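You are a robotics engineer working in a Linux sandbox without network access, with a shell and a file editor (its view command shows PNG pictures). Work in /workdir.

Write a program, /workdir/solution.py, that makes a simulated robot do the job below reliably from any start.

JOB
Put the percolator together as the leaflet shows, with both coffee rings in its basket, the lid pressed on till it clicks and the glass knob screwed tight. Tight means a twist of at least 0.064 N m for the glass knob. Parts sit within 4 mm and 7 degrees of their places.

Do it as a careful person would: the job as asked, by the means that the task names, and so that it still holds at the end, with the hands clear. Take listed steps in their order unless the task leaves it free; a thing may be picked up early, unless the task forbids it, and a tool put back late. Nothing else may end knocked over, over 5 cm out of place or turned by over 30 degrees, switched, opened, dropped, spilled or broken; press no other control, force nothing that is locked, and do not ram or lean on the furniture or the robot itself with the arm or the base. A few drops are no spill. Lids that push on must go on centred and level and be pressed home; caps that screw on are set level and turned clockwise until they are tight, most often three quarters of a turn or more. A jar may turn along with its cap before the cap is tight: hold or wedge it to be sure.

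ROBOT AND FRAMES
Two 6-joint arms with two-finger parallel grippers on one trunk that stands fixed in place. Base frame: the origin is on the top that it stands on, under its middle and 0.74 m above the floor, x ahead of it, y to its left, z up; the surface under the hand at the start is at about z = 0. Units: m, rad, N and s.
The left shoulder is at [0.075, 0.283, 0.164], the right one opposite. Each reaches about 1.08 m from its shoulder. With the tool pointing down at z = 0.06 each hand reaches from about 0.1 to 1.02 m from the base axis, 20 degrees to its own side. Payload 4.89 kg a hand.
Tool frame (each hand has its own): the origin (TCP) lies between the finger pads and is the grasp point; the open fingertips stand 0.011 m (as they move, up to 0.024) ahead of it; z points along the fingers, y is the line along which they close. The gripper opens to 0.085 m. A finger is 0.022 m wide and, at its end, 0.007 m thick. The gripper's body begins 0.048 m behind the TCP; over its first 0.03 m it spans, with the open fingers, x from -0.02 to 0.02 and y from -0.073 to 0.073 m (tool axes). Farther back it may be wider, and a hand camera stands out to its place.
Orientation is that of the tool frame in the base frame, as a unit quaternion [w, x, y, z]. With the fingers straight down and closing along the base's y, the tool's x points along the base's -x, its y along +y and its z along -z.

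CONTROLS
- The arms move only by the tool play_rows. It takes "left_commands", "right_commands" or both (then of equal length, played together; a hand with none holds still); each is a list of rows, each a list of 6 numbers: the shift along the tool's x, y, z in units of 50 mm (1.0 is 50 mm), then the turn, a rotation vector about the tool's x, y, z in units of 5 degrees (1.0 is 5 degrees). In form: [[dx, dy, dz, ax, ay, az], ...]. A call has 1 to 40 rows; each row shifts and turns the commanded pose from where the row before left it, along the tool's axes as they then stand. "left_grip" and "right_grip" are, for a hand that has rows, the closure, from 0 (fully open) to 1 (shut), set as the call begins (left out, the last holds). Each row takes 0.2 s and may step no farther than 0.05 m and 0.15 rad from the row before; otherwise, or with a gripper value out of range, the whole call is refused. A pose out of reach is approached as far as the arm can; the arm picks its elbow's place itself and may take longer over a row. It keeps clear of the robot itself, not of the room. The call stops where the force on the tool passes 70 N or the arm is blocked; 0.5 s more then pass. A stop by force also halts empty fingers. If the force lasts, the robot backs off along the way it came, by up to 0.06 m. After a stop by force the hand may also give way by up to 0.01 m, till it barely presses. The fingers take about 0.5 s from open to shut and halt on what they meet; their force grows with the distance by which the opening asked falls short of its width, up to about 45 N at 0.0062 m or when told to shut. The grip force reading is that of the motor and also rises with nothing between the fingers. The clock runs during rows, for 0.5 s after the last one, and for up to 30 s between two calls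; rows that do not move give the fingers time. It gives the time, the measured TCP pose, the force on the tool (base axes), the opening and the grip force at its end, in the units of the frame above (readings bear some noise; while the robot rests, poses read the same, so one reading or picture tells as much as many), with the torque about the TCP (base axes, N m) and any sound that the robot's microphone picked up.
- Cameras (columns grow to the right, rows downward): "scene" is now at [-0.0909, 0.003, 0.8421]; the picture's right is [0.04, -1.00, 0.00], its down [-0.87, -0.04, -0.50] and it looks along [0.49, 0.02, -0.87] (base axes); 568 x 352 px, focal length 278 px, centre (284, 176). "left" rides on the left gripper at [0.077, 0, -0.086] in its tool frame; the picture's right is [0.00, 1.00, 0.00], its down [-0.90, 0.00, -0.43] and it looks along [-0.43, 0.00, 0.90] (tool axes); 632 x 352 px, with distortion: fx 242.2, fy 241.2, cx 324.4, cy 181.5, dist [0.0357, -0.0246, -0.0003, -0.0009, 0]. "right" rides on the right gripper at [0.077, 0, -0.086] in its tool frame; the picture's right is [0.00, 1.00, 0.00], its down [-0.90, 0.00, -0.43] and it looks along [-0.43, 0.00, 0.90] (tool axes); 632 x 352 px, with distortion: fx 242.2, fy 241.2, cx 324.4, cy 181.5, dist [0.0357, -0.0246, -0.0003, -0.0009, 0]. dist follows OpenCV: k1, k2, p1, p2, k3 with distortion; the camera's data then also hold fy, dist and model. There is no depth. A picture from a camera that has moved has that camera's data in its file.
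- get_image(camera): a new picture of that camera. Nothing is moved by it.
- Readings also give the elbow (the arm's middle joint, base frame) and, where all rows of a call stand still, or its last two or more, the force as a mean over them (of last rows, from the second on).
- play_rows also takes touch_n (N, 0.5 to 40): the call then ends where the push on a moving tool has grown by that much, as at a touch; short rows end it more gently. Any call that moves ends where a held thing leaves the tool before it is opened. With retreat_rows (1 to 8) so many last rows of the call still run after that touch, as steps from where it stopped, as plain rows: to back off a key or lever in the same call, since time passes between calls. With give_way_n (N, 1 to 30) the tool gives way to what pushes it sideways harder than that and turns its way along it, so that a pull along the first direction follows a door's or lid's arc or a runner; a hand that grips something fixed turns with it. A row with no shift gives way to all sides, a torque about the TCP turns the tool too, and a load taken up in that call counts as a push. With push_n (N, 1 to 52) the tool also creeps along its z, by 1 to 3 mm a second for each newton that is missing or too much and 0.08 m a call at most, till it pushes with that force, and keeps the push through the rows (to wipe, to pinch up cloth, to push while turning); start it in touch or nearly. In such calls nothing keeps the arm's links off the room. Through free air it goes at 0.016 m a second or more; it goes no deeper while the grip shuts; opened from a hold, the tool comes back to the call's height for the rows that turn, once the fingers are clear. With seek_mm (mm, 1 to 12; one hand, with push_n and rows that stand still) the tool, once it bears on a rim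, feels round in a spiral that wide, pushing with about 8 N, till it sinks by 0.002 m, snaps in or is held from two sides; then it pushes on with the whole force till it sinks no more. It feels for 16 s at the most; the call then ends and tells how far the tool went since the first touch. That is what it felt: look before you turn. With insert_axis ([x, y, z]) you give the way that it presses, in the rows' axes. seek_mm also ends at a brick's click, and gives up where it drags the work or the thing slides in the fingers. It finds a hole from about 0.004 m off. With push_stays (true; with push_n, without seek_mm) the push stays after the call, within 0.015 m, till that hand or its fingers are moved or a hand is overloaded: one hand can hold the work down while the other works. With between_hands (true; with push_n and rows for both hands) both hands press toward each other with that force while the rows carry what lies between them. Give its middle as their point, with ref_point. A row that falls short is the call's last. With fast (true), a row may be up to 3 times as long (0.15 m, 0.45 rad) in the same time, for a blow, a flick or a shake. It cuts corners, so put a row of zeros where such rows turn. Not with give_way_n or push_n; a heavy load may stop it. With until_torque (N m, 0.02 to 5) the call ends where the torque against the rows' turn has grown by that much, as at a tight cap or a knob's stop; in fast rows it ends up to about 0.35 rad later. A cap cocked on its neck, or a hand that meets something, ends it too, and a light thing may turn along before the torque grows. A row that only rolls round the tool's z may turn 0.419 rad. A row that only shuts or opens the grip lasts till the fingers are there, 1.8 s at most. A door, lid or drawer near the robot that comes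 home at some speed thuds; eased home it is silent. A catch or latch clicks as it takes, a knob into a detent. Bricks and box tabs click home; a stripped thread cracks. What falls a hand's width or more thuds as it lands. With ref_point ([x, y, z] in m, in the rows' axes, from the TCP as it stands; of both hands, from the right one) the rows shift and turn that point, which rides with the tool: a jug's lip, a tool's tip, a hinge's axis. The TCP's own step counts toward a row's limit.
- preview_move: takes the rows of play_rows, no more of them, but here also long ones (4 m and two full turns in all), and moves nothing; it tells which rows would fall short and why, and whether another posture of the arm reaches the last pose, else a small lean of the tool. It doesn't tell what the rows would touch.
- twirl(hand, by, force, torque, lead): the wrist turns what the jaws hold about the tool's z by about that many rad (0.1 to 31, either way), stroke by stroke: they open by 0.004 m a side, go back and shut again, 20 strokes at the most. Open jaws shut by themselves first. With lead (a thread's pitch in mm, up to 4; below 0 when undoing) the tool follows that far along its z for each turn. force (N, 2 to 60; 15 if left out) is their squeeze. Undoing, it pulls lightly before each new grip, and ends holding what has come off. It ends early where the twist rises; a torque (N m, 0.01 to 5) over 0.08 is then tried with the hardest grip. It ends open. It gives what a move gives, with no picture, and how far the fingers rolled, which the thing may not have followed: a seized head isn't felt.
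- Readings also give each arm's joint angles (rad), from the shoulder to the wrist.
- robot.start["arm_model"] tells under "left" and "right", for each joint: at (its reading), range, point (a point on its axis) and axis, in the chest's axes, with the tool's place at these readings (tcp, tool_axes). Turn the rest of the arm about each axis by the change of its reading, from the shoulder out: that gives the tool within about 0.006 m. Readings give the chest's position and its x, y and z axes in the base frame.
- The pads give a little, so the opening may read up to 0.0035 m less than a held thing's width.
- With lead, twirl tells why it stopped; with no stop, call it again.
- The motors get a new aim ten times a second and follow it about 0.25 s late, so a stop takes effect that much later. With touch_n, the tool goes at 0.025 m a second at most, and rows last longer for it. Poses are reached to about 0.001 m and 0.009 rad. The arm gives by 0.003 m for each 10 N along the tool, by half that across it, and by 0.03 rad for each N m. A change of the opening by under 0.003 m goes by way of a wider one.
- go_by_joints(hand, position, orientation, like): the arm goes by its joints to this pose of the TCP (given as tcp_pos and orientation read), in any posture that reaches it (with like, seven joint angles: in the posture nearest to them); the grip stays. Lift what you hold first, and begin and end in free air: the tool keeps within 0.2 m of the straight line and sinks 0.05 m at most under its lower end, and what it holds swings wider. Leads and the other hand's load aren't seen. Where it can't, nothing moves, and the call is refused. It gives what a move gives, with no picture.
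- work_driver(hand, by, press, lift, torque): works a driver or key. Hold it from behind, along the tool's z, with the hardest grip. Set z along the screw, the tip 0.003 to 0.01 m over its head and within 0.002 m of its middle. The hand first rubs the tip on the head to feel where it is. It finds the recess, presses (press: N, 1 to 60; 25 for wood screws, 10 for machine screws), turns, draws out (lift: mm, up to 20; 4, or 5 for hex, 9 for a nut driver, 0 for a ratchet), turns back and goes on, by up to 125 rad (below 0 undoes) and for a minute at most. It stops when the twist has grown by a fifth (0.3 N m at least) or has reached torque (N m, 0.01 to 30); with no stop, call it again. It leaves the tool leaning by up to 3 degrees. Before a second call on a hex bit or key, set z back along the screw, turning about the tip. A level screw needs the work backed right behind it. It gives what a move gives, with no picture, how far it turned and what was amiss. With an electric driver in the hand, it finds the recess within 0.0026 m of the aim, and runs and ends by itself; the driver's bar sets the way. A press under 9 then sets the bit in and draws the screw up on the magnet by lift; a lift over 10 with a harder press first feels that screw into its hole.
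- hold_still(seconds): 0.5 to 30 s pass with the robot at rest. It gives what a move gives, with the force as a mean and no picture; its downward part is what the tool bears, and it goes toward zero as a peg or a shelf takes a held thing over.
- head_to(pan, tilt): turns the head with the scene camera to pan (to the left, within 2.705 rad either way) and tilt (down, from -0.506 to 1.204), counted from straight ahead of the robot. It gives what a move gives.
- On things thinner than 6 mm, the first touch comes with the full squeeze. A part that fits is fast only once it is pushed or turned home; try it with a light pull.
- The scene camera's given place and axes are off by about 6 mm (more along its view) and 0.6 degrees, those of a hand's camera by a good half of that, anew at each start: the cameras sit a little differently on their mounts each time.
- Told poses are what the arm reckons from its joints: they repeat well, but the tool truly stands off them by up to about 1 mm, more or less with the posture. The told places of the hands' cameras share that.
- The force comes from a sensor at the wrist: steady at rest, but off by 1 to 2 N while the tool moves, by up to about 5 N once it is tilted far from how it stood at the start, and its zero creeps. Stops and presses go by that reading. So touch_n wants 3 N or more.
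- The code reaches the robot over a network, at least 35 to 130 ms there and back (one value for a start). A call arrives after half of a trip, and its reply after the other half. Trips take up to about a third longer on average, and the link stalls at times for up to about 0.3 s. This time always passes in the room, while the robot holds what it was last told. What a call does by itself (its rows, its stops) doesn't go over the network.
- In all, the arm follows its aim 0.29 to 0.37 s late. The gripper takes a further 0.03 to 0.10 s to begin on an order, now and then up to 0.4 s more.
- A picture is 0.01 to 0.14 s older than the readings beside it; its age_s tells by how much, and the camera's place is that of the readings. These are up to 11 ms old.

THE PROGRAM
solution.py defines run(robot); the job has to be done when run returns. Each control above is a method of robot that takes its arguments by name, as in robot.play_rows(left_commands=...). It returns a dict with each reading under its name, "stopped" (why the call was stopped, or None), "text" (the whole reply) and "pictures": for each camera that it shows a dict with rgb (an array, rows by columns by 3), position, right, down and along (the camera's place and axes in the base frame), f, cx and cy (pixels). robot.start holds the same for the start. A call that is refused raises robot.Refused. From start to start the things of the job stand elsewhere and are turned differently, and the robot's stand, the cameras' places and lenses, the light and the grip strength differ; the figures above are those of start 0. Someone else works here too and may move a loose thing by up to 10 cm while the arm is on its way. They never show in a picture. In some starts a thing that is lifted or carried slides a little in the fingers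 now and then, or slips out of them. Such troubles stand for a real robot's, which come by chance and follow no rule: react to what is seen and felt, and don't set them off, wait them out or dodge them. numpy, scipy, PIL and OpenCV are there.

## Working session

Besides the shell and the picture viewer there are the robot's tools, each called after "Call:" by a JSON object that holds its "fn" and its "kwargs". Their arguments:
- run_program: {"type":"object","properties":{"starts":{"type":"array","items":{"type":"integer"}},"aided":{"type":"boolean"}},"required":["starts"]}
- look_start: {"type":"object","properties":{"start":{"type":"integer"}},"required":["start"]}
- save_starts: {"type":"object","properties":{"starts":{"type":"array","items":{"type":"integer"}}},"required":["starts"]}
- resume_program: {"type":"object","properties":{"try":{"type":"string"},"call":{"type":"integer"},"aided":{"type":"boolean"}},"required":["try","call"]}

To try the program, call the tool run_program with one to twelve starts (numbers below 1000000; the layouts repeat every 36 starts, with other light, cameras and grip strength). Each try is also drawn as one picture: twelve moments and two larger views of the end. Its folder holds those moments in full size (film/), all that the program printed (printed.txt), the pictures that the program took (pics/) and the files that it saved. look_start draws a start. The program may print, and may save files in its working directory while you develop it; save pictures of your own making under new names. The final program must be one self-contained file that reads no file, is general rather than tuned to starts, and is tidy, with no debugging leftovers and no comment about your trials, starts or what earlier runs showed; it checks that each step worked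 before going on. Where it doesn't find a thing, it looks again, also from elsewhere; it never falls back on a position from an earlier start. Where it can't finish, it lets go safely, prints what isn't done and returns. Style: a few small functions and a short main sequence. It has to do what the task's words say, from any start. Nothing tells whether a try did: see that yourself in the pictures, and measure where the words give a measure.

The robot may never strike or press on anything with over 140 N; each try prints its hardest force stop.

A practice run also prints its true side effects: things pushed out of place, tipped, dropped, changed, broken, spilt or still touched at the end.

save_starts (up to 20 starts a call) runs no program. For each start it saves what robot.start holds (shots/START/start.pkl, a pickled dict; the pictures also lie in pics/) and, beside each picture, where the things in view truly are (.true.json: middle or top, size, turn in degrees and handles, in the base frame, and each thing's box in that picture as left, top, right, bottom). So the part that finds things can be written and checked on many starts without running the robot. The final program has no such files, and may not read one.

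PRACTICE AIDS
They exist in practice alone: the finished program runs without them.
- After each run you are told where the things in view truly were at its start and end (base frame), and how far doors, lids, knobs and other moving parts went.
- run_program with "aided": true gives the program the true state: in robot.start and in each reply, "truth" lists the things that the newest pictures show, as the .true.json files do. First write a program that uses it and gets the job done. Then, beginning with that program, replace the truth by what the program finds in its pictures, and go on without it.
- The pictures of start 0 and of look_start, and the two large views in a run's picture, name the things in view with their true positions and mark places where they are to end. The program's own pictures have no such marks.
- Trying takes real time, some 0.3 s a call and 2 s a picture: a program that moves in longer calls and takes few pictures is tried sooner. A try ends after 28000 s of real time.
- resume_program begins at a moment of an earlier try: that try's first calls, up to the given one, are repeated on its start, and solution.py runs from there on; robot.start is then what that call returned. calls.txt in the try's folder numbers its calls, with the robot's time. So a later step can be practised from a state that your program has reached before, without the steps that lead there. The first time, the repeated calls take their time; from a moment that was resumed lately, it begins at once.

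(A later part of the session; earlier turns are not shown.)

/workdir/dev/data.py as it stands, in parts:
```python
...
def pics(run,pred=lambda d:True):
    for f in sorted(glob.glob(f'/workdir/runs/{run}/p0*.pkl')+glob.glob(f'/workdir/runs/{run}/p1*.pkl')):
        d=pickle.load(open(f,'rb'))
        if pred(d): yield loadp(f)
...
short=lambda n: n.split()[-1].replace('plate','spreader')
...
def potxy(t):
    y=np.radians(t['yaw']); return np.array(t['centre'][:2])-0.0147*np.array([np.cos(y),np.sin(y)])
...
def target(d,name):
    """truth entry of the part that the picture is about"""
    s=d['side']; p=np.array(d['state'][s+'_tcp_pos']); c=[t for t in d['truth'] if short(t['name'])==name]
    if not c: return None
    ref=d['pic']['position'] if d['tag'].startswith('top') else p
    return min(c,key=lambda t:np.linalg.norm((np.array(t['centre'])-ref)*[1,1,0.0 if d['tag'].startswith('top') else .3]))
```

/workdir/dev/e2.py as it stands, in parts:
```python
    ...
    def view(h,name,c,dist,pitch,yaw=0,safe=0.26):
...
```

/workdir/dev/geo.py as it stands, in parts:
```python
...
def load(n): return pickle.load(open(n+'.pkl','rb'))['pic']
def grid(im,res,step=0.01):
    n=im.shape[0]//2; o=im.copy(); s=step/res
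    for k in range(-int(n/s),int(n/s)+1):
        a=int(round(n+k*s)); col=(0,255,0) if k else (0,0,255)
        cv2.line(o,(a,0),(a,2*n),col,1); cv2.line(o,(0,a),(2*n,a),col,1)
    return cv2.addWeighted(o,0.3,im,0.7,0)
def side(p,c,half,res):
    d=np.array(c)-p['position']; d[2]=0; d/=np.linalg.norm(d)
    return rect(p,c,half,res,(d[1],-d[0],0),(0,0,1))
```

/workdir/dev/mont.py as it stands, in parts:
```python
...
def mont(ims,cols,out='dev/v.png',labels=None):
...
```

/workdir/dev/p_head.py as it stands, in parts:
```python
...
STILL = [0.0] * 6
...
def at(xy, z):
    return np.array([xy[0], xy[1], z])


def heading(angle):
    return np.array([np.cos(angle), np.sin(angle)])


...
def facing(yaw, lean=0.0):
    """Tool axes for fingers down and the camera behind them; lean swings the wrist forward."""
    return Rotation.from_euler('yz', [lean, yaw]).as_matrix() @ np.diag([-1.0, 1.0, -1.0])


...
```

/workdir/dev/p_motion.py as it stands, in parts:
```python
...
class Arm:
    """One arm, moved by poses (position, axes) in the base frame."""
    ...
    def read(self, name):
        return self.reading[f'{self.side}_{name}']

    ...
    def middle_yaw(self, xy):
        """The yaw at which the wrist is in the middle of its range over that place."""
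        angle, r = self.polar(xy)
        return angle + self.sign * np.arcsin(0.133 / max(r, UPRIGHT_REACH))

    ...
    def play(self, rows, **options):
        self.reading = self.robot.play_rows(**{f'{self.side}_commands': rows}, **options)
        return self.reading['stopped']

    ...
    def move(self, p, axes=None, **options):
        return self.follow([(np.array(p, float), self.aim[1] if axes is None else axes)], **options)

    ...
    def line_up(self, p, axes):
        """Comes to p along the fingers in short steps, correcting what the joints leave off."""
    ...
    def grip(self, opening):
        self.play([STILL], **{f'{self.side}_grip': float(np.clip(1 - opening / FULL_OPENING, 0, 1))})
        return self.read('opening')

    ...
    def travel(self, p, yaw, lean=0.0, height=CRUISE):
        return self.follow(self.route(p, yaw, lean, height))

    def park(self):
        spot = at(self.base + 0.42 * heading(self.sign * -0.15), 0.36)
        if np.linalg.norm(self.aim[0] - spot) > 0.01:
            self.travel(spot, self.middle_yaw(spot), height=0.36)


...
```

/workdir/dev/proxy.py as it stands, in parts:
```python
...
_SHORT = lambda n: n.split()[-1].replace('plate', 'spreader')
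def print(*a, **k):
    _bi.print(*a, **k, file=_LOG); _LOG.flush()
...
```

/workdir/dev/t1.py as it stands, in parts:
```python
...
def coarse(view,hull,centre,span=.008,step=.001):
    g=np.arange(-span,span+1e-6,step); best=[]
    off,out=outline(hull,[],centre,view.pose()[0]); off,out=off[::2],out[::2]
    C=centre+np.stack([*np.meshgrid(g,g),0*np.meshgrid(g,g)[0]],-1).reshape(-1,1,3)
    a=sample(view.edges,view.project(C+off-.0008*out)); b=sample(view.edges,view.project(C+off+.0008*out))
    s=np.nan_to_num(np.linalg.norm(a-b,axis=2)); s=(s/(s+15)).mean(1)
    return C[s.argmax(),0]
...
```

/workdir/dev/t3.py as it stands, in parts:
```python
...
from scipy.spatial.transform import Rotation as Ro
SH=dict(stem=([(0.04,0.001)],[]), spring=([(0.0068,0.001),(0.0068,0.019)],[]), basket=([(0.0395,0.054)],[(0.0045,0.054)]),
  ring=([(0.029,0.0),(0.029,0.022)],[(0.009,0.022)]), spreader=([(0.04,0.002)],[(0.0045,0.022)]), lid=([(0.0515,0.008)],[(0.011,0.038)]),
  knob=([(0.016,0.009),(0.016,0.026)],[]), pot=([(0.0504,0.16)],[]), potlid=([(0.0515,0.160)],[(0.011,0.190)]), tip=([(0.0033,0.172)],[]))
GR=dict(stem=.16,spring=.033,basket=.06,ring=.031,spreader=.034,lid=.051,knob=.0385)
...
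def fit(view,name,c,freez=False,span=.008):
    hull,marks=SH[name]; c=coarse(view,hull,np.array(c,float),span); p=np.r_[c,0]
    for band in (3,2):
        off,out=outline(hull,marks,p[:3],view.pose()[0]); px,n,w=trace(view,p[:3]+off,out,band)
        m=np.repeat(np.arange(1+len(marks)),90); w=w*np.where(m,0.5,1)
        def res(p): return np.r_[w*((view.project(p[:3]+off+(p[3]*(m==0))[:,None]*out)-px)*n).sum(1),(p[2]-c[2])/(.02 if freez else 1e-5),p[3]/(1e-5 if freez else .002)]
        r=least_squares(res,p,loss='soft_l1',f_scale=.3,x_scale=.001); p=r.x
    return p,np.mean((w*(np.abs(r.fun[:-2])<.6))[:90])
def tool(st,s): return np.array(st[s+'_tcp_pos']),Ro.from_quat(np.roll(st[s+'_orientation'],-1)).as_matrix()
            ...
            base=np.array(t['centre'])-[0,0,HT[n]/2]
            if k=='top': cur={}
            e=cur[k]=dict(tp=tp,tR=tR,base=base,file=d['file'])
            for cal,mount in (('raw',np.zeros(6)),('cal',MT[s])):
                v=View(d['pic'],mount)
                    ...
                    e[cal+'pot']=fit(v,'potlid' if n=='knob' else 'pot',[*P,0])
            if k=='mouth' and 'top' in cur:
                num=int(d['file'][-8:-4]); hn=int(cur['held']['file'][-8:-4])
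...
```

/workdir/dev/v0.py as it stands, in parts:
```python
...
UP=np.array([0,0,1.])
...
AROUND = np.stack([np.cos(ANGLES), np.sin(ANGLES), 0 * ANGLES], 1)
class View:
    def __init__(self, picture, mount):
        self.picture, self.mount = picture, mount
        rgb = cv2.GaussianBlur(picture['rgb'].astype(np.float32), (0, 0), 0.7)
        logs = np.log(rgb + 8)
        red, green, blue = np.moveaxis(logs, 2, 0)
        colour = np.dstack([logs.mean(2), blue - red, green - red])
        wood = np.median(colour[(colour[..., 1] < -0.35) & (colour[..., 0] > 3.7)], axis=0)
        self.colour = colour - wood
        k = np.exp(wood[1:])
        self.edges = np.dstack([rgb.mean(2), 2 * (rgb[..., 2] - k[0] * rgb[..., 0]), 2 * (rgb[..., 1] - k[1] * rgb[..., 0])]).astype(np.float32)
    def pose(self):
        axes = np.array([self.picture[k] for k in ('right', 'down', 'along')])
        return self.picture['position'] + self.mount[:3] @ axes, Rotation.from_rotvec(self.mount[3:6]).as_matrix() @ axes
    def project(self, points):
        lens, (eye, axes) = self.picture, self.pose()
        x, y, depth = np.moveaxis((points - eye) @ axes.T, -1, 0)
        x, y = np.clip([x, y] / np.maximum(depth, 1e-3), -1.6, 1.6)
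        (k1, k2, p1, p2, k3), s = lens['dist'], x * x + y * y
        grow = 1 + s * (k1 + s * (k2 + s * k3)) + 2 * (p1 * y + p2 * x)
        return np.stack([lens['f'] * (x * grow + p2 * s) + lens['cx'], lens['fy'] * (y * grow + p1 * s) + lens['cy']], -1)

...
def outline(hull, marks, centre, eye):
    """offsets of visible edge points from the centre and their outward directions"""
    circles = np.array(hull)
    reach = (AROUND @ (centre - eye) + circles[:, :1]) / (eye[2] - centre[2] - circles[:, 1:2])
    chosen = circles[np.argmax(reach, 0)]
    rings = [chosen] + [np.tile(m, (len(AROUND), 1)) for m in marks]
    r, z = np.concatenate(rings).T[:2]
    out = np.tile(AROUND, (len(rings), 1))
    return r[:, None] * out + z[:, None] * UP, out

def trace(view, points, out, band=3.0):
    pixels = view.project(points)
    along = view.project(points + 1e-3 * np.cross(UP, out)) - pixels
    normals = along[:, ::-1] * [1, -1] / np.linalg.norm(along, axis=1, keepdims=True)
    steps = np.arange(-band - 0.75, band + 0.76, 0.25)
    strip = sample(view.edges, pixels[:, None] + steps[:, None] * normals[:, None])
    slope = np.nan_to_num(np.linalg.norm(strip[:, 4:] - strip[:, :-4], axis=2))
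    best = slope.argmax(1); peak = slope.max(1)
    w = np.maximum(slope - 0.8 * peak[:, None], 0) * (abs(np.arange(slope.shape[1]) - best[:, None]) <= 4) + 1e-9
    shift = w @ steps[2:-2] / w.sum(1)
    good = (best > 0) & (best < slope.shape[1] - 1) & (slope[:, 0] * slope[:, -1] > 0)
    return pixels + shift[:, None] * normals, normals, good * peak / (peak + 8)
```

View /workdir/dev/v.png

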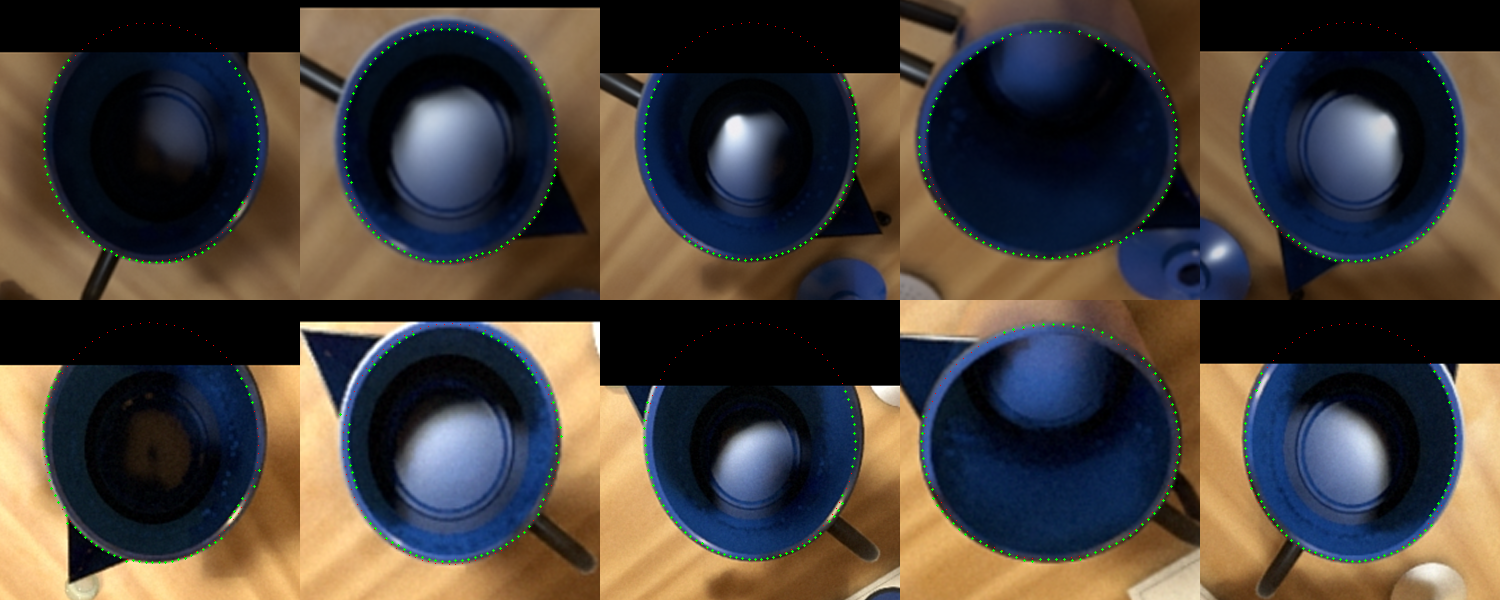

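```bash
cd /workdir; python - <<'E'
s=open('dev/v0.py').read()
s=s.replace("""        self.edges = np.dstack([rgb.mean(2), 2 * (rgb[..., 2] - k[0] * rgb[..., 0]), 2 * (rgb[..., 1] - k[1] * rgb[..., 0])]).astype(np.float32)""",
"""        self.pale = (rgb[..., 2] - k[0] * rgb[..., 0]).astype(np.float32)
        self.dark = -rgb[..., 0] / 2
        self.edges = self.pale""")
s=s.replace("    return r[:, None] * out + z[:, None] * UP, out","    return r[:, None] * out + z[:, None] * UP, out * np.where(np.arange(len(r)) < len(AROUND), 1, -1)[:, None]")
s=s.replace("normals = along[:, ::-1] * [1, -1] /","normals = along[:, ::-1] * [-1, 1] /")
s=s.replace("slope = np.nan_to_num(np.linalg.norm(strip[:, 4:] - strip[:, :-4], axis=2))","slope = strip[:, :-4] - strip[:, 4:]; seen = np.isfinite(slope).all(1); slope = np.maximum(np.nan_to_num(slope), 0)")
s=s.replace("(slope[:, 0] * slope[:, -1] > 0)","seen").replace("peak / (peak + 8)","peak / (peak + 4)")
open('dev/v0.py','w').write(s)
s=open('dev/t1.py').read()
s=s.replace("s=np.nan_to_num(np.linalg.norm(a-b,axis=2)); s=(s/(s+15)).mean(1)","s=np.nan_to_num(a-b); s=(s/(abs(s)+25)).mean(1)")
open('dev/t1.py','w').write(s)
s=open('dev/t3.py').read()
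s=s.replace("    hull,marks=SH[name]; c=coarse","    view.edges=view.dark if name=='spring' else view.pale\n    hull,marks=SH[name]; c=coarse").replace("0.0504,0.16","0.051,0.16").replace("R=.0504","R=.051")
s=s.replace("            if k=='top': cur={}\n","            if k=='top': cur={}\n            if 'mouth' in cur: cur={}\n")
open('dev/t3.py','w').write(s)
E
cat > dev/t6.py <<'E'
import sys; sys.path.insert(0,'dev')
from t3 import *; from mont import mont; from geo import rect
# radial profile of the pale feature and brightness at nadir, in units of r/(depth) -> radius for assumed z
import collections
D=pickle.load(open('dev/e2e.pkl','rb'))
d=next(pics('017_start9',lambda d:d['tag']=='top lid')); v=View(d['pic'],np.zeros(6)); t=target(d,'lid'); c=np.r_[t['centre'][:2],0]
off,out=outline(*SH['lid'],c,v.pose()[0]); px,n,w=trace(v,c+off,out); print('normal sign ok',np.mean(((v.project(c+off+.001*out)-v.project(c+off))*n).sum(1)>0))
ims=[]
for n in ('spreader','lid','knob','basket','ring'):
    for run in ('017_start9',):
        # most oblique survey picture close by
        best=None
        for d in pics(run,lambda d:d['tag'].split()[0] in('near','far','held','mouth','after') and d['tag'].split()[1].strip('2')!=n):
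            for t in d['truth']:
                if short(t['name'])==n and t['foot_top_z'][0]<.003:
                    v=View(d['pic'],np.zeros(6)); e=v.pose()[0]; c=np.array(t['centre']); u=v.project(c); dist=np.linalg.norm(e-c); el=(e[2]-c[2])/dist
                    if 40<u[0]<590 and 30<u[1]<215 and (best is None or el*dist**.7<best[0]): best=(el*dist**.7,d,c)
        if best:
            from geo import side,grid
            ims.append(grid(side(best[1]['pic'],[*best[2][:2],0.02],.06,.0004),.0004))
mont(ims,5)
E
python dev/t6.py
```

```text
normal sign ok 1.0
```

View /workdir/dev/v.png

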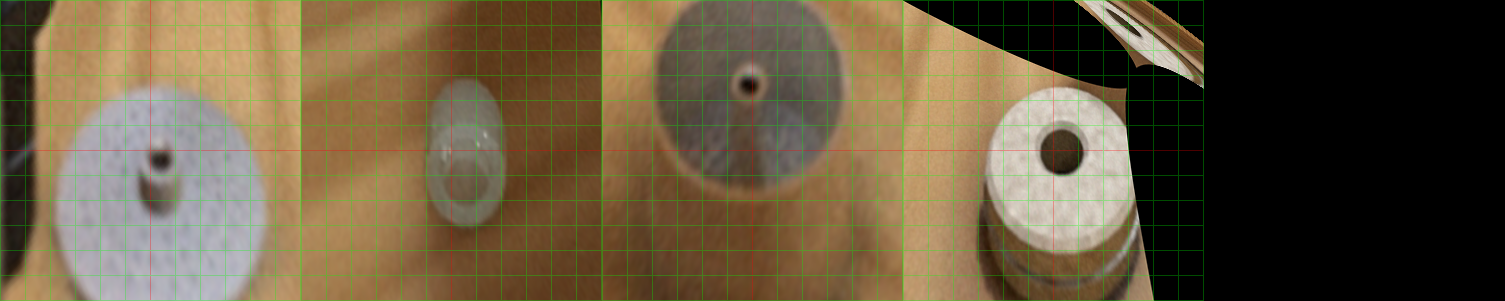

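```bash
cd /workdir; python - <<'E'
s=open('dev/t3.py').read()
s=s.replace("spreader=([(0.04,0.002)]","spreader=([(0.042,0.002)]").replace("lid=([(0.0515,0.008)]","lid=([(0.0527,0.009)]").replace("potlid=([(0.0515,0.160)]","potlid=([(0.0527,0.161)]").replace("knob=([(0.016,0.009),(0.016,0.026)]","knob=([(0.0157,0.010),(0.0135,0.028)]").replace("ring=([(0.029,0.0),(0.029,0.022)]","ring=([(0.0295,0.022)]").replace("(0.0068,0.001),(0.0068,0.019)","(0.0063,0.001),(0.0063,0.019)")
s=s.replace("            if k=='mouth' and 'top' in cur:","            if k=='mouth' and 'top' in cur and 'near' in cur:")
open('dev/t3.py','w').write(s)
E
python dev/t3.py; python dev/t4.py
```

```text
== stem 12
  top mean [-0.26  1.55  0.08  0.58] sd [1.1  0.84 0.26 0.13] minq 0.28;  far mean [-1.23  1.31  0.27  0.66] sd [0.96 0.86 0.07 0.08] minq 0.52
  near mean [-1.27  0.93  0.42  0.68] sd [0.86 0.84 0.09 0.09] minq 0.51;  held mean [-1.28  0.42  0.51  0.66] sd [0.91 0.7  0.13 0.08] minq 0.5
  top+cal  [ 0.4  -0.15]+-[0.78 0.75] max 2.1  near+cal [ 1.41 -0.15]+-[0.53 0.75] max 2.3
  top+pair [ 0.2  -1.05]+-[0.78 0.87] max 2.5  hand raw z [ 0.78 -0.88]+-[0.55 0.85] max 2.5  hand cal [ 1.12 -0.42]+-[0.51 0.65] max 2.1
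== spring 13
  top mean [-0.29  0.08  0.04  0.76] sd [0.99 1.29 0.13 0.08] minq 0.54;  far mean [ 0.12 -0.34 -0.14  0.77] sd [0.7  0.94 0.11 0.05] minq 0.69
  near mean [ 0.02 -0.34  0.05  0.73] sd [0.64 0.89 0.07 0.06] minq 0.63;  held mean [-0.29 -0.25  0.16  0.7 ] sd [0.42 0.88 0.06 0.03] minq 0.65
  top+cal  [ 0.73 -0.14]+-[1.29 0.95] max 2.6  near+cal [ 0.42 -0.14]+-[0.88 0.95] max 2.1
  top+pair [ 0.27 -0.17]+-[1.33 1.1 ] max 3.2  hand raw z [-0.15 -0.19]+-[1.06 0.87] max 2.6  hand cal [0.91 0.16]+-[0.37 0.67] max 1.5
== basket 12
  top mean [0.03 0.32 0.71 0.9 ] sd [0.66 0.55 0.1  0.01] minq 0.87;  far mean [ 1.07 -0.29  0.02  0.49] sd [0.71 0.56 0.21 0.09] minq 0.32
  near mean [ 1.55 -0.64 -0.25  0.35] sd [0.68 0.6  0.19 0.07] minq 0.23;  held mean [ 0.22 -0.71  0.33  0.39] sd [0.76 0.84 0.24 0.05] minq 0.27
  top+cal  [ 0.73 -0.18]+-[0.63 0.89] max 2.2  near+cal [-0.78 -0.18]+-[0.67 0.89] max 2.1
  top+pair [ 0.67 -0.16]+-[0.75 0.84] max 2.6  hand raw z [2.14 1.57]+-[1.1  1.34] max 3.8  hand cal [0.67 2.38]+-[0.69 0.58] max 3.8
== ring 23
  top mean [ 0.01  0.25 -0.    0.63] sd [0.86 1.11 0.17 0.07] minq 0.4;  far mean [ 0.87 -0.19  0.1   0.58] sd [0.87 0.84 0.21 0.06] minq 0.45
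  near mean [ 1.27 -0.38  0.09  0.57] sd [1.13 0.64 0.12 0.07] minq 0.4;  held mean [ 3.71 -0.52 -0.16  0.34] sd [2.71 0.9  0.17 0.06] minq 0.26
  top+cal  [ 0.46 -0.23]+-[0.79 0.79] max 1.9  near+cal [-0.79 -0.23]+-[1.18 0.79] max 5.6
  top+pair [0.19 0.44]+-[1.03 2.11] max 10.1  hand raw z [-4.53 -0.5 ]+-[2.34 1.95] max 9.6  hand cal [-5.55 -0.15]+-[2.04 1.02] max 9.1
== spreader 12
  top mean [-0.29 -0.5   0.3   0.89] sd [1.   1.05 0.12 0.02] minq 0.86;  far mean [-2.83  0.22  0.68  0.73] sd [0.94 0.87 0.12 0.04] minq 0.64
  near mean [-3.59  0.56  1.15  0.58] sd [0.96 0.91 0.09 0.07] minq 0.45;  held mean [-3.94  1.06  0.61  0.25] sd [1.12 0.97 0.27 0.13] minq 0.02
  top+cal  [0.96 0.32]+-[0.7  1.03] max 3.1  near+cal [4.25 0.32]+-[0.63 1.03] max 5.5
  top+pair [0.12 0.12]+-[0.68 0.81] max 1.7  hand raw z [ 5.02 -1.43]+-[1.79 1.73] max 9.4  hand cal [ 4.59 -1.53]+-[0.58 0.88] max 5.7
== lid 12
  top mean [-0.18 -0.5   0.18  0.68] sd [0.87 0.96 0.11 0.06] minq 0.58;  far mean [-0.75  0.16  0.44  0.78] sd [0.88 0.95 0.12 0.03] minq 0.72
  near mean [-0.87  0.52  0.65  0.74] sd [0.86 1.03 0.15 0.04] minq 0.67;  held mean [-0.78  0.69  0.67  0.52] sd [0.92 1.06 0.22 0.08] minq 0.4
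  top+cal  [0.83 0.2 ]+-[0.65 1.06] max 2.4  near+cal [1.52 0.2 ]+-[0.53 1.06] max 2.8
  top+pair [0.42 0.13]+-[0.53 0.88] max 1.8  hand raw z [ 1.53 -0.37]+-[0.76 0.78] max 3.5  hand cal [ 1.19 -0.5 ]+-[0.43 0.4 ] max 2.3
== knob 12
  top mean [-0.57 -0.64 -0.34  0.71] sd [1.12 0.93 0.38 0.05] minq 0.63;  far mean [-0.32  0.18  0.65  0.7 ] sd [1.07 0.86 0.16 0.06] minq 0.6
  near mean [-0.03  0.41  0.87  0.69] sd [1.05 0.88 0.08 0.04] minq 0.63;  held mean [0.22 0.54 0.65 0.45] sd [1.32 0.97 0.18 0.06] minq 0.34
  top+cal  [ 0.86 -0.26]+-[1.58 0.94] max 3.4  near+cal [ 0.32 -0.26]+-[1.71 0.94] max 3.3
  top+pair [-0.01 -0.26]+-[1.64 1.09] max 3.4  hand raw z [-2.16 -0.3 ]+-[1.63 0.55] max 3.8  hand cal [ 0.14 -0.8 ]+-[0.84 0.85] max 2.3
```

```bash
cd /workdir; python - <<'E'
s=open('dev/t3.py').read()
s=s.replace("spreader=([(0.042,0.002)]","spreader=([(0.0413,0.0088)]").replace("lid=([(0.0527,0.009)]","lid=([(0.0526,0.0108)]").replace("potlid=([(0.0527,0.161)]","potlid=([(0.0526,0.1628)]").replace("stem=([(0.04,0.001)]","stem=([(0.0396,0.004)]").replace("(0.0157,0.010),(0.0135,0.028)","(0.0163,0.011),(0.0145,0.027)").replace("ring=([(0.0295,0.022)]","ring=([(0.0296,0.0205)]").replace("basket=([(0.0395,0.054)]","basket=([(0.040,0.054)]")
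open('dev/t3.py','w').write(s)
E
python dev/t3.py; python - <<'E'
import pickle,numpy as np
np.set_printoptions(precision=1,suppress=True,linewidth=170,sign=' ')
D=pickle.load(open('/workdir/dev/e2e.pkl','rb'))
from itertools import groupby
for key in sorted({(r,s) for r,n,s,c in D},key=lambda k:k[1]):
    E=[(n,c) for r,n,s,c in D if (r,s)==key]
    y=lambda c,k:(c[k]['tR'].T@(c[k]['raw'][0][:3]-c[k]['tp']))[1]*1e3
    print(key[0][9:],key[1][0],'pair y %.1f'%(E[0][1]['pair'][1]*1e3),'| held-pair',' '.join('%s %.1f/%.1f'%(n[:3],y(c,'held')-c['pair'][1]*1e3,y(c,'nadir')-c['pair'][1]*1e3) for n,c in E),'| true h_y',np.array([(c['nadir']['tR'].T@c['h'])[1]*1e3 for n,c in E]),'potr %.2f'%np.mean([c['nadir']['calpot'][0][3]*1e3 for n,c in E if n!='knob'] or [0]))
E
```

```text
6 l pair y -3.1 | held-pair ste -0.3/0.9 spr 1.0/1.3 bas -1.4/-0.9 rin 0.4/1.0 rin 0.4/0.8 | true h_y [ 0.2 -0.   0.1  0.6  0.3] potr -0.57
3 l pair y -3.5 | held-pair ste 0.7/0.3 spr 1.2/0.9 bas 1.0/-1.3 rin 1.7/6.9 | true h_y [ 0.7  0.6  0.4  0.6] potr -0.42
10 l pair y -2.8 | held-pair ste -0.5/0.0 bas 0.8/-3.9 rin 1.1/2.4 rin 0.7/0.7 | true h_y [ 0.2  0.  -0.  -0. ] potr -0.62
8 l pair y -1.5 | held-pair ste 2.1/1.1 spr 2.4/1.5 bas 2.6/2.8 rin 1.6/2.6 rin 2.3/2.6 | true h_y [-0.7 -0.2 -0.3 -0.5  0.1] potr -0.63
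4 l pair y 0.1 | held-pair ste -0.6/0.4 spr 0.6/0.6 bas -0.2/-1.6 rin 0.1/0.5 rin -0.2/0.4 | true h_y [ 0.2  0.1 -0.  -0.2  0. ] potr -0.64
23 l pair y -0.3 | held-pair ste 0.8/-0.4 spr -1.1/-1.0 bas -0.4/-5.1 rin -1.4/1.1 rin -1.1/0.5 lid -0.3/-0.7 | true h_y [-0.4  0.2  0.4  0.2  0.2  0.2] potr -0.27
7 l pair y -2.0 | held-pair ste 0.4/-0.2 bas 1.7/-0.5 | true h_y [-0.   0.3] potr -0.47
2 l pair y 0.5 | held-pair ste -0.7/-0.2 spr 0.9/1.2 bas 2.5/-0.1 rin 0.5/1.6 rin 1.0/1.5 spr 0.5/1.2 kno 0.4/0.7 | true h_y [-0.2 -0.5 -0.3 -0.7 -0.  -0.7  0.7] potr -0.43
11 l pair y 0.1 | held-pair ste -0.8/-0.3 spr -1.3/-1.0 bas -1.6/-3.8 rin -1.3/-0.4 rin -1.2/0.9 | true h_y [ 0.4 -0.3 -0.2 -0.1 -0. ] potr -0.69
9 l pair y -0.5 | held-pair ste -1.4/-1.5 spr -1.5/-1.5 bas -1.7/-5.2 rin -2.2/-0.2 rin -2.1/-1.0 | true h_y [ 0.2  0.1 -0.4 -0.1 -0. ] potr -0.05
12 l pair y 0.2 | held-pair ste -0.1/-0.5 bas 0.6/-3.4 rin 0.4/0.5 rin -0.1/0.8 | true h_y [-0.1 -0.1 -0.1 -0.3] potr -0.66
1 l pair y -0.1 | held-pair ste 0.1/0.3 spr 0.3/0.1 bas -1.5/-1.3 rin 0.2/0.6 rin 0.5/0.5 | true h_y [-0.   0.2  0.3 -0.2  0.1] potr -0.53
3 r pair y -0.1 | held-pair rin -0.1/0.8 spr 1.5/2.5 lid 0.3/2.1 kno 0.1/-0.5 | true h_y [ 0.9  0.6  0.6 -0.8] potr -0.58
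10 r pair y -2.1 | held-pair spr 0.1/0.4 spr 0.9/1.2 lid 0.9/1.0 kno 0.5/-1.5 | true h_y [-0.3 -0.1  0.  -0. ] potr -0.80
8 r pair y -2.8 | held-pair spr -0.4/-1.1 lid -0.6/-0.1 kno -0.6/1.1 | true h_y [-0.2 -0.   0. ] potr -0.78
4 r pair y -1.1 | held-pair spr 1.2/0.3 lid 0.7/0.2 kno 0.6/-1.2 | true h_y [ 0.1 -0.2 -0.2] potr -0.93
23 r pair y 0.2 | held-pair spr -0.1/0.3 kno -0.8/0.3 | true h_y [ 0.4 -0.3] potr -0.31
7 r pair y -2.8 | held-pair spr -1.6/-0.5 rin -1.0/-0.2 | true h_y [-0.  0.] potr -0.68
2 r pair y 2.4 | held-pair lid 1.3/1.1 | true h_y [-0.1] potr -0.62
11 r pair y 0.6 | held-pair spr 1.1/0.2 lid 0.8/0.1 kno 1.1/-0.6 | true h_y [ 0.1  0.   0. ] potr -0.71
12 r pair y 5.7 | held-pair spr -1.1/-1.0 spr -1.0/-1.3 lid -0.8/-0.8 kno -1.0/1.8 | true h_y [ 0.2 -0.3  0.1 -0.4] potr -0.66
9 r pair y -3.6 | held-pair spr 0.6/-0.3 lid 0.6/-0.7 kno 0.5/0.2 | true h_y [-0.4 -0.4  0.1] potr -0.28
21 r pair y 1.0 | held-pair spr -1.0/-1.1 spr 0.3/-2.0 lid -0.1/-1.6 kno 0.4/0.1 | true h_y [-0.   0.1  0.1 -0.1] potr -0.42
1 r pair y -2.3 | held-pair spr 0.5/0.5 lid 1.0/2.0 kno 1.0/0.7 | true h_y [ 0.1  0.1  0.4] potr -0.58
6 r pair y 1.1 | held-pair spr 1.2/1.8 lid 1.1/1.1 kno 1.3/-0.2 | true h_y [-0.4 -0.4  0.4] potr -0.61
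```

```bash
cd /workdir; cat > dev/t7.py <<'E'
import sys; sys.path.insert(0,'dev')
from t3 import *
np.set_printoptions(precision=1,suppress=True,linewidth=190,sign=' ')
A=[]
for run in RUNS:
    for side in ('left','right'):
        ds=list(pics(run,lambda d:d['tag']=='calib' and d['side']==side))
        P=[potxy([t for t in d['truth'] if short(t['name'])=='pot'][0]) for d in ds]
        if np.ptp(P,axis=0).max()>.003 or len(ds)<6: continue
        views=[View(d['pic'],np.zeros(6)) for d in ds]; F=[fit(v,'pot',[*P[0],0]) for v in views]; p=np.array([f[0][:2] for f in F]); R=[tool(d['state'],side)[1][:2,:2] for d in ds]
        m=(p[0]+p[4])/2; d=[R[i].T@(p[i]-m)*1e3 for i in range(6)]
        yaw=np.radians([t for t in ds[0]['truth'] if short(t['name'])=='pot'][0]['yaw']); H=np.array([[np.cos(yaw),np.sin(yaw)],[-np.sin(yaw),np.cos(yaw)]])
        A.append([*((m-P[0])*1e3),*(H@(m-P[0])*1e3),*(R[1].T@(m-P[0])*1e3*[1,1 if side=='left' else -1])])
        if len(A)<11: print(run[9:],side[0],'mean-truth',(m-P[0])*1e3,'d90',d[0],'d0 hi/lo',d[1]-d[0],d[2]-d[0],'obl',d[3]-d[0],d[5]-d[0],'r',np.array([f[0][3]*1e3 for f in F]),'age',ds[0]['pic']['age_s'])
A=np.array(A); np.set_printoptions(precision=2); print('base / pot frame / arm frame: mean',A.mean(0),'sd',A.std(0))
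E
python dev/t7.py
```

```text
1 l mean-truth [-1.1  0.2] d90 [ 2.8 -0.1] d0 hi/lo [ 1.  -0.4] [-0.1  0.6] obl [-1.2  0.1] [-1. -1.] r [ 0.4  0.1  0.4 -0.1  0.4 -0.1] age 0.038
1 r mean-truth [-2.4  0.3] d90 [-4.1 -2.3] d0 hi/lo [ 0.6 -0.1] [ 0.8 -1.5] obl [ 0.8  1.1] [ 4.9  1.1] r [-0.5 -1.5 -0.8 -1.1 -0.4 -0.8] age 0.026
23 l mean-truth [-1.7 -0.2] d90 [-0.1 -0.3] d0 hi/lo [-0.4  0.1] [ 0.7 -0. ] obl [ 1.6  0.4] [ 1.3  0.2] r [-0.9 -0.7 -0.8 -1.4 -1.2 -1.5] age 0.041
23 r mean-truth [-0.3 -0.4] d90 [ 1.7  0.2] d0 hi/lo [-0.5  0.5] [-0.4 -0. ] obl [-1.5 -0.3] [-2.2 -0.3] r [ 0.3  0.4  0.5  0.2  0.4  0.2] age 0.045
21 r mean-truth [ 1.1  0.5] d90 [-3.1  1. ] d0 hi/lo [ 0.1 -0.3] [-0.2 -0. ] obl [ 0.9  0.3] [ 0.4 -0.7] r [-0.9 -0.3 -0.9 -1.  -0.9 -1.1] age 0.137
2 l mean-truth [ 0.1  0.1] d90 [ 0.8  0.5] d0 hi/lo [ 0.2 -1.5] [-1.2  0.4] obl [-2.7  0.4] [-1.9 -0.4] r [ 0.8  0.   0.7  0.   0.6  0. ] age 0.019
2 r mean-truth [-0.8  1.2] d90 [ 0.8  2.4] d0 hi/lo [ 0.5 -0.9] [ 0.2 -0. ] obl [-0.9 -0.9] [ 0.   0.2] r [ 0.1 -0.1  0.3 -0.2  0.4  0.1] age 0.019
3 l mean-truth [-0.5  1.5] d90 [ 2.4 -3.5] d0 hi/lo [ 0.4 -0.1] [ 0.   0.4] obl [ 0.4  0.2] [ 0.7 -0.6] r [-0.7 -0.3 -0.8 -1.3 -0.8 -1.2] age 0.136
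3 r mean-truth [-0.5 -0.7] d90 [ 3.1 -0.1] d0 hi/lo [ 0.2  0.4] [-1.2  0.1] obl [-2.9 -0.2] [-3.5 -0.1] r [ 1.   0.7  0.3  0.8  1.   0.5] age 0.132
4 l mean-truth [ 0.7  0.4] d90 [ 0.6  0.1] d0 hi/lo [ 0.3 -0.8] [-0.7 -0.1] obl [-2.  -0.1] [-1.6  0.2] r [-0.   0.1  0.5 -0.2  0.3 -0.1] age 0.034
base / pot frame / arm frame: mean [-0.8   0.12 -0.4   0.1   0.48 -0.67] sd [ 0.85  1.02  1.01  1.1   0.84  1.02]
```

```bash
cd /workdir
cat > dev/e7.py <<'E'

def run(robot):
    L,R=Arm(robot,'left'),Arm(robot,'right')
    t=[t for t in robot.start['truth'] if t['name'].endswith('pot')][0]
    pot=np.array(t['centre'][:2]) - 0.0147 * heading(np.radians(t['yaw']))
    R.park(); L.park()
    for arm in (R,L):
        m=arm.middle_yaw(pot)
        for z,off,turns in ((0.25,0.055,np.arange(-3.5,4)*np.pi/4),(0.37,0.077,np.arange(1.5,-2,-1)*np.pi/2),(0.25,0.055,np.arange(-1.5,2)*np.pi/2),(0.24,0.0,np.arange(1.5,-2,-1)*np.pi/2)):
            for turn in turns:
                ok=arm.travel(at(pot+off*heading(m+turn),z),m+turn,height=0.24 if arm.aim[0][2]<0.3 else 0.33)
                if z==0.25 and len(turns)==4: robot.tag='quick'; robot.get_image(camera=arm.side)
                arm.play([STILL]*5)
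                robot.tag=f'cal {z} {off} {ok}'; robot.get_image(camera=arm.side)
        arm.park()
E
cat dev/p_head.py dev/p_motion.py dev/e7.py dev/proxy.py > solution.py
```

```text
(no output)
```

Call:
{"fn": "run_program", "kwargs": {"starts": [1,3,8], "aided": true}}

```text
start 1: the program ran to its end; ended at 229 s after 132 calls; force stops 0; side effects: none; picture: runs/018_start1/film.png
truly, at the start (base frame, m): percolator pot middle [0.309, 0.099, 0.08], turned 16.0 degrees; pump stem middle [0.355, 0.255, 0.084], turned 175.0 degrees; basket spring middle [0.254, 0.422, 0.01], turned 63.0 degrees; coffee basket middle [0.476, 0.256, 0.027], turned 22.0 degrees; coffee filter ring middle [0.432, 0.443, 0.011], turned 1.0 degrees; spreader plate middle [0.181, -0.293, 0.011], turned 67.0 degrees; percolator lid middle [0.368, -0.281, 0.019], turned 122.0 degrees; glass knob middle [0.252, -0.159, 0.016], turned -173.0 degrees; percolator leaflet middle [0.602, -0.041, 0.133], turned -84.0 degrees
truly, at the end (base frame, m): percolator pot middle [0.309, 0.099, 0.08], turned 16.0 degrees; pump stem middle [0.355, 0.255, 0.084], turned 175.0 degrees; basket spring middle [0.254, 0.422, 0.01], turned 63.0 degrees; coffee basket middle [0.476, 0.256, 0.027], turned 22.0 degrees; coffee filter ring middle [0.16, 0.351, 0.011], turned 99.0 degrees; coffee filter ring middle [0.432, 0.443, 0.011], turned 1.0 degrees; spreader plate middle [0.181, -0.293, 0.011], turned 67.0 degrees; percolator lid middle [0.368, -0.281, 0.019], turned 122.0 degrees; glass knob middle [0.252, -0.159, 0.016], turned -173.0 degrees; percolator leaflet middle [0.602, -0.041, 0.133], turned -84.0 degrees

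start 3: the program ran to its end; ended at 228 s after 132 calls; force stops 0; side effects: none; picture: runs/018_start3/film.png
truly, at the start (base frame, m): percolator pot middle [0.226, -0.046, 0.08], turned 179.0 degrees; pump stem middle [0.121, 0.159, 0.084], turned 125.0 degrees; basket spring middle [0.394, 0.185, 0.01], turned -38.0 degrees; coffee basket middle [0.341, 0.291, 0.027], turned -91.0 degrees; coffee filter ring middle [0.457, -0.013, 0.011], turned 179.0 degrees; coffee filter ring middle [0.2, 0.361, 0.011], turned -138.0 degrees; spreader plate middle [0.295, -0.231, 0.011], turned -55.0 degrees; percolator lid middle [0.443, -0.237, 0.019], turned 158.0 degrees; glass knob middle [0.194, -0.226, 0.016], turned 117.0 degrees; percolator leaflet middle [0.648, 0.04, 0.133], turned -86.0 degrees
truly, at the end (base frame, m): percolator pot middle [0.226, -0.046, 0.08], turned 179.0 degrees; pump stem middle [0.121, 0.159, 0.084], turned 125.0 degrees; basket spring middle [0.394, 0.185, 0.01], turned -38.0 degrees; coffee basket middle [0.341, 0.291, 0.027], turned -91.0 degrees; coffee filter ring middle [0.457, -0.013, 0.011], turned 179.0 degrees; coffee filter ring middle [0.2, 0.361, 0.011], turned -138.0 degrees; spreader plate middle [0.295, -0.231, 0.011], turned -55.0 degrees; percolator lid middle [0.443, -0.237, 0.019], turned 158.0 degrees; glass knob middle [0.194, -0.226, 0.016], turned 117.0 degrees

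start 8: the program ran to its end; ended at 222 s after 132 calls; force stops 0; side effects: none; picture: runs/018_start8/film.png
truly, at the start (base frame, m): percolator pot middle [0.294, -0.042, 0.08], turned 132.0 degrees; pump stem middle [0.296, 0.151, 0.084], turned 92.0 degrees; basket spring middle [0.356, 0.223, 0.01], turned 155.0 degrees; coffee basket middle [0.218, 0.389, 0.027], turned -135.0 degrees; coffee filter ring middle [0.43, 0.16, 0.011], turned -34.0 degrees; coffee filter ring middle [0.129, 0.156, 0.011], turned 159.0 degrees; spreader plate middle [0.262, -0.239, 0.011], turned -118.0 degrees; percolator lid middle [0.417, -0.39, 0.019], turned -41.0 degrees; glass knob middle [0.372, -0.215, 0.016], turned -120.0 degrees; percolator leaflet middle [0.652, -0.046, 0.133], turned -88.0 degrees
truly, at the end (base frame, m): percolator pot middle [0.294, -0.042, 0.08], turned 132.0 degrees; pump stem middle [0.296, 0.151, 0.084], turned 92.0 degrees; basket spring middle [0.356, 0.223, 0.01], turned 155.0 degrees; coffee basket middle [0.218, 0.389, 0.027], turned -135.0 degrees; coffee filter ring middle [0.43, 0.16, 0.011], turned -34.0 degrees; coffee filter ring middle [0.129, 0.156, 0.011], turned 159.0 degrees; spreader plate middle [0.262, -0.239, 0.011], turned -118.0 degrees; percolator lid middle [0.417, -0.39, 0.019], turned -41.0 degrees; glass knob middle [0.372, -0.215, 0.016], turned -120.0 degrees; percolator leaflet middle [0.652, -0.046, 0.133], turned -88.0 degrees
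```

```bash
cd /workdir; cat > dev/t8.py <<'E'
import sys; sys.path.insert(0,'dev')
from t3 import *
np.set_printoptions(precision=2,suppress=True,linewidth=190,sign=' ')
for run in ('018_start1','018_start3','018_start8'):
    for side in ('right','left'):
        ds=list(pics(run,lambda d:d['side']==side)); P=potxy([t for t in ds[0]['truth'] if short(t['name'])=='pot'][0])
        cal=[d for d in ds if d['tag']!='quick']; print(run,side,all('True' in d['tag'] for d in cal))
        for nm,g in (('lo8',cal[:8]),('hi',cal[8:12]),('lo4',cal[12:16]),('quick',[d for d in ds if d['tag']=='quick']),('obl',cal[16:])):
            F=[fit(View(d['pic'],np.zeros(6)),'pot',[*P,0],span=.011)[0] for d in g]
            A=np.concatenate([np.c_[np.eye(2),tool(d['state'],side)[1][:2,:2]] for d in g]); b=np.concatenate([f[:2]-P for f in F])*1e3
            x=np.linalg.lstsq(A,b,rcond=None)[0]; print('  ',nm,'base',x[:2],'tool',x[2:],'res %.2f'%np.std(A@x-b),'r %.2f'%np.mean([f[3]*1e3 for f in F]))
E
python dev/t8.py
```

```text
018_start1 right True
   lo8 base [-2.95 -0.66] tool [-3.78 -1.35] res 0.75 r -0.65
   hi base [-2.79 -0.89] tool [-4.54 -2.22] res 0.13 r -1.08
   lo4 base [-2.32 -0.33] tool [-4.47 -1.4 ] res 0.74 r -0.64
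   quick base [-2.27 -0.08] tool [-4.59 -1.25] res 0.65 r -0.65
   obl base [ 0.09 -0.74] tool [-1.72 -1.55] res 0.56 r -0.68
018_start1 left True
   lo8 base [-0.87  0.46] tool [ 2.88 -0.33] res 0.18 r 0.28
   hi base [-1.51  0.32] tool [ 3.25 -0.23] res 0.10 r 0.32
   lo4 base [-0.93  0.45] tool [ 2.9  -0.23] res 0.19 r 0.23
   quick base [-0.94  0.44] tool [ 2.91 -0.24] res 0.19 r 0.24
   obl base [-0.74  0.36] tool [ 1.79 -0.68] res 0.26 r 0.11
018_start3 right True
   lo8 base [-0.27 -0.7 ] tool [ 2.36 -0.3 ] res 0.32 r 0.97
   hi base [-0.81 -0.38] tool [ 3.04 -0.63] res 0.16 r 0.85
   lo4 base [-0.21 -0.64] tool [ 2.21 -0.38] res 0.19 r 1.01
   quick base [-0.26 -0.63] tool [ 2.28 -0.36] res 0.17 r 1.01
   obl base [-0.54 -0.58] tool [-0.26 -0.08] res 0.20 r 0.98
018_start3 left True
   lo8 base [-0.51  1.28] tool [ 2.83 -3.44] res 0.25 r -0.86
   hi base [-0.86  1.44] tool [ 2.35 -4.03] res 0.29 r -0.30
   lo4 base [-0.3   1.34] tool [ 3.04 -3.5 ] res 0.14 r -0.97
   quick base [-0.29  1.34] tool [ 3.03 -3.48] res 0.15 r -0.96
   obl base [-0.08  1.23] tool [ 3.65 -3.74] res 0.19 r -1.13
018_start8 right True
   lo8 base [-1.68 -0.69] tool [-0.84 -2.51] res 0.31 r -0.89
   hi base [-2.02 -0.77] tool [-0.98 -2.92] res 0.18 r -0.73
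   lo4 base [-1.67 -0.71] tool [-0.71 -2.48] res 0.18 r -0.97
   quick base [-1.74 -0.69] tool [-0.74 -2.48] res 0.18 r -0.93
   obl base [-1.36 -1.  ] tool [ 0.38 -2.7 ] res 0.23 r -1.29
018_start8 left True
   lo8 base [-0.65  0.63] tool [ 1.01 -1.34] res 0.63 r -0.47
   hi base [-1.25  1.17] tool [-0.29 -1.13] res 0.07 r -1.28
   lo4 base [ 0.47  1.02] tool [ 0.68 -1.78] res 1.19 r -0.55
   quick base [-1.14  0.84] tool [ 0.83 -0.14] res 0.51 r -0.78
   obl base [ 2.3   1.26] tool [ 3.44 -0.53] res 0.41 r -0.70
```

```bash
cd /workdir; cat > dev/e8.py <<'E'

def run(robot):
    L,R=Arm(robot,'left'),Arm(robot,'right')
    T={_SHORT(t['name']):t for t in robot.start['truth']}; t=T['pot']
    pot=np.array(t['centre'][:2]) - 0.0147 * heading(np.radians(t['yaw']))
    R.park(); L.park(); arm=R; xy=np.array(T['lid']['centre'][:2]); rng=np.random.default_rng(0)
    arm.grip(0.06); arm.travel(at(xy,0.1),0.0); arm.line_up(at(xy,0.051),facing(0)); arm.grip(0)
    for place,z in ((xy,0.09),(pot,0.27)):
        m=arm.middle_yaw(place)
        for turn in np.arange(-1.5,2)*np.pi/2:
            arm.travel(at(place,z),m+turn,height=z); robot.tag='x'; robot.get_image(camera='right'); o=[]
            for i in range(8):
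                arm.move(at(place,z)+rng.uniform(-.004,.004,3)); arm.play([STILL]*2)
                c=[t for t in arm.reading['truth'] if _SHORT(t['name'])=='lid'][0]; o.append(np.array(c['centre'])-arm.pose()[0])
            print('E',*place.round(3),round(m+turn,3),*(np.mean(o,0)*1e3).round(2),c['tilt'])
E
cat dev/p_head.py dev/p_motion.py dev/e8.py dev/proxy.py > solution.py
```

```text
(no output)
```

Call:
{"fn": "run_program", "kwargs": {"starts": [1,8], "aided": true}}

```text
start 1: the program ran to its end; ended at 203 s after 153 calls; force stops 0; side effects: perk lid is still touched; picture: runs/019_start1/film.png
truly, at the start (base frame, m): percolator pot middle [0.309, 0.099, 0.08], turned 16.0 degrees; pump stem middle [0.355, 0.255, 0.084], turned 175.0 degrees; basket spring middle [0.254, 0.422, 0.01], turned 63.0 degrees; coffee basket middle [0.476, 0.256, 0.027], turned 22.0 degrees; coffee filter ring middle [0.432, 0.443, 0.011], turned 1.0 degrees; spreader plate middle [0.181, -0.293, 0.011], turned 67.0 degrees; percolator lid middle [0.368, -0.281, 0.019], turned 122.0 degrees; glass knob middle [0.252, -0.159, 0.016], turned -173.0 degrees; percolator leaflet middle [0.602, -0.041, 0.133], turned -84.0 degrees
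truly, at the end (base frame, m): percolator pot middle [0.309, 0.099, 0.08], turned 16.0 degrees; pump stem middle [0.355, 0.255, 0.084], turned 175.0 degrees; basket spring middle [0.254, 0.422, 0.01], turned 63.0 degrees; coffee basket middle [0.476, 0.256, 0.027], turned 22.0 degrees; coffee filter ring middle [0.16, 0.351, 0.011], turned 99.0 degrees; coffee filter ring middle [0.432, 0.443, 0.011], turned 1.0 degrees; spreader plate middle [0.181, -0.293, 0.011], turned 67.0 degrees; percolator lid middle [0.297, 0.093, 0.238], turned -51.0 degrees; glass knob middle [0.252, -0.159, 0.016], turned -173.0 degrees; percolator leaflet middle [0.602, -0.041, 0.133], turned -84.0 degrees

start 8: the program ran to its end; ended at 195 s after 153 calls; force stops 0; side effects: perk lid is still touched; picture: runs/019_start8/film.png
truly, at the start (base frame, m): percolator pot middle [0.294, -0.042, 0.08], turned 132.0 degrees; pump stem middle [0.296, 0.151, 0.084], turned 92.0 degrees; basket spring middle [0.356, 0.223, 0.01], turned 155.0 degrees; coffee basket middle [0.218, 0.389, 0.027], turned -135.0 degrees; coffee filter ring middle [0.43, 0.16, 0.011], turned -34.0 degrees; coffee filter ring middle [0.129, 0.156, 0.011], turned 159.0 degrees; spreader plate middle [0.262, -0.239, 0.011], turned -118.0 degrees; percolator lid middle [0.417, -0.39, 0.019], turned -41.0 degrees; glass knob middle [0.372, -0.215, 0.016], turned -120.0 degrees; percolator leaflet middle [0.652, -0.046, 0.133], turned -88.0 degrees
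truly, at the end (base frame, m): percolator pot middle [0.294, -0.042, 0.08], turned 132.0 degrees; pump stem middle [0.296, 0.151, 0.084], turned 92.0 degrees; basket spring middle [0.356, 0.223, 0.01], turned 155.0 degrees; coffee basket middle [0.218, 0.389, 0.027], turned -135.0 degrees; coffee filter ring middle [0.43, 0.16, 0.011], turned -34.0 degrees; coffee filter ring middle [0.129, 0.156, 0.011], turned 159.0 degrees; spreader plate middle [0.262, -0.239, 0.011], turned -118.0 degrees; percolator lid middle [0.307, -0.056, 0.239], turned 134.0 degrees; glass knob middle [0.372, -0.215, 0.016], turned -120.0 degrees; percolator leaflet middle [0.652, -0.046, 0.133], turned -88.0 degrees
```

```bash
cd /workdir; python - <<'E'
import numpy as np
np.set_printoptions(precision=2,suppress=True)
for s in (1,8):
    E=np.array([[float(x) for x in l.split()[1:]] for l in open(f'runs/019_start{s}/log.txt') if l.startswith('E')])
    for g in (E[:4],E[4:]):
        A=np.concatenate([np.c_[np.eye(2),[[-np.cos(y),-np.sin(y)],[-np.sin(y),np.cos(y)]]] for y in g[:,2]]); b=g[:,3:5].ravel()
        x=np.linalg.lstsq(A,b,rcond=None)[0]; print(s,g[0,:2],'true-told base',x[:2],'tool',x[2:],'res',np.std(A@x-b).round(2),'z',g[:,5])
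E
```

```text
1 [ 0.37 -0.28] true-told base [0. 0.] tool [-0.22  0.06] res 0.11 z [-31.91 -31.71 -31.72 -31.7 ]
1 [0.29 0.1 ] true-told base [-0.03  0.01] tool [-0.29 -0.05] res 0.04 z [-31.68 -31.76 -31.81 -31.66]
8 [ 0.42 -0.39] true-told base [ 0.08 -0.34] tool [0.31 0.04] res 0.1 z [-31.8  -31.79 -31.94 -32.01]
8 [ 0.3  -0.05] true-told base [0.24 0.02] tool [0.29 0.04] res 0.1 z [-31.9  -32.05 -32.13 -31.74]
```

```bash
cd /workdir; cat > dev/e9.py <<'E'

def run(robot):
    L,R=Arm(robot,'left'),Arm(robot,'right')
    pot=np.array([0.2949,0.0949]); xy=np.array([0.368,-0.281])
    R.park(); L.park(); arm=R; m=arm.middle_yaw(pot)
    for turn in np.arange(1.5,-2,-1)*np.pi/2:
        arm.travel(at(pot+0.077*heading(m+turn),0.37),m+turn,height=0.33); arm.play([STILL]*3); robot.tag='hi'; robot.get_image(camera='right')
    arm.grip(0.06)
    for yaw in (1.57,0.0):
        arm.travel(at(xy,0.1),yaw,height=0.3 if yaw else 0.1); arm.line_up(at(xy,0.051),facing(yaw)); arm.grip(0); arm.play([STILL]*3); print('grasp',arm.pose()[0])
        if yaw: arm.grip(0.06)
    arm.travel(at(pot,0.28),m); arm.play([STILL]*5); print('end',arm.pose()[0],m); robot.get_image(camera='right')
E
cat dev/p_head.py dev/p_motion.py dev/e9.py dev/proxy.py > solution.py
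```

```text
(no output)
```

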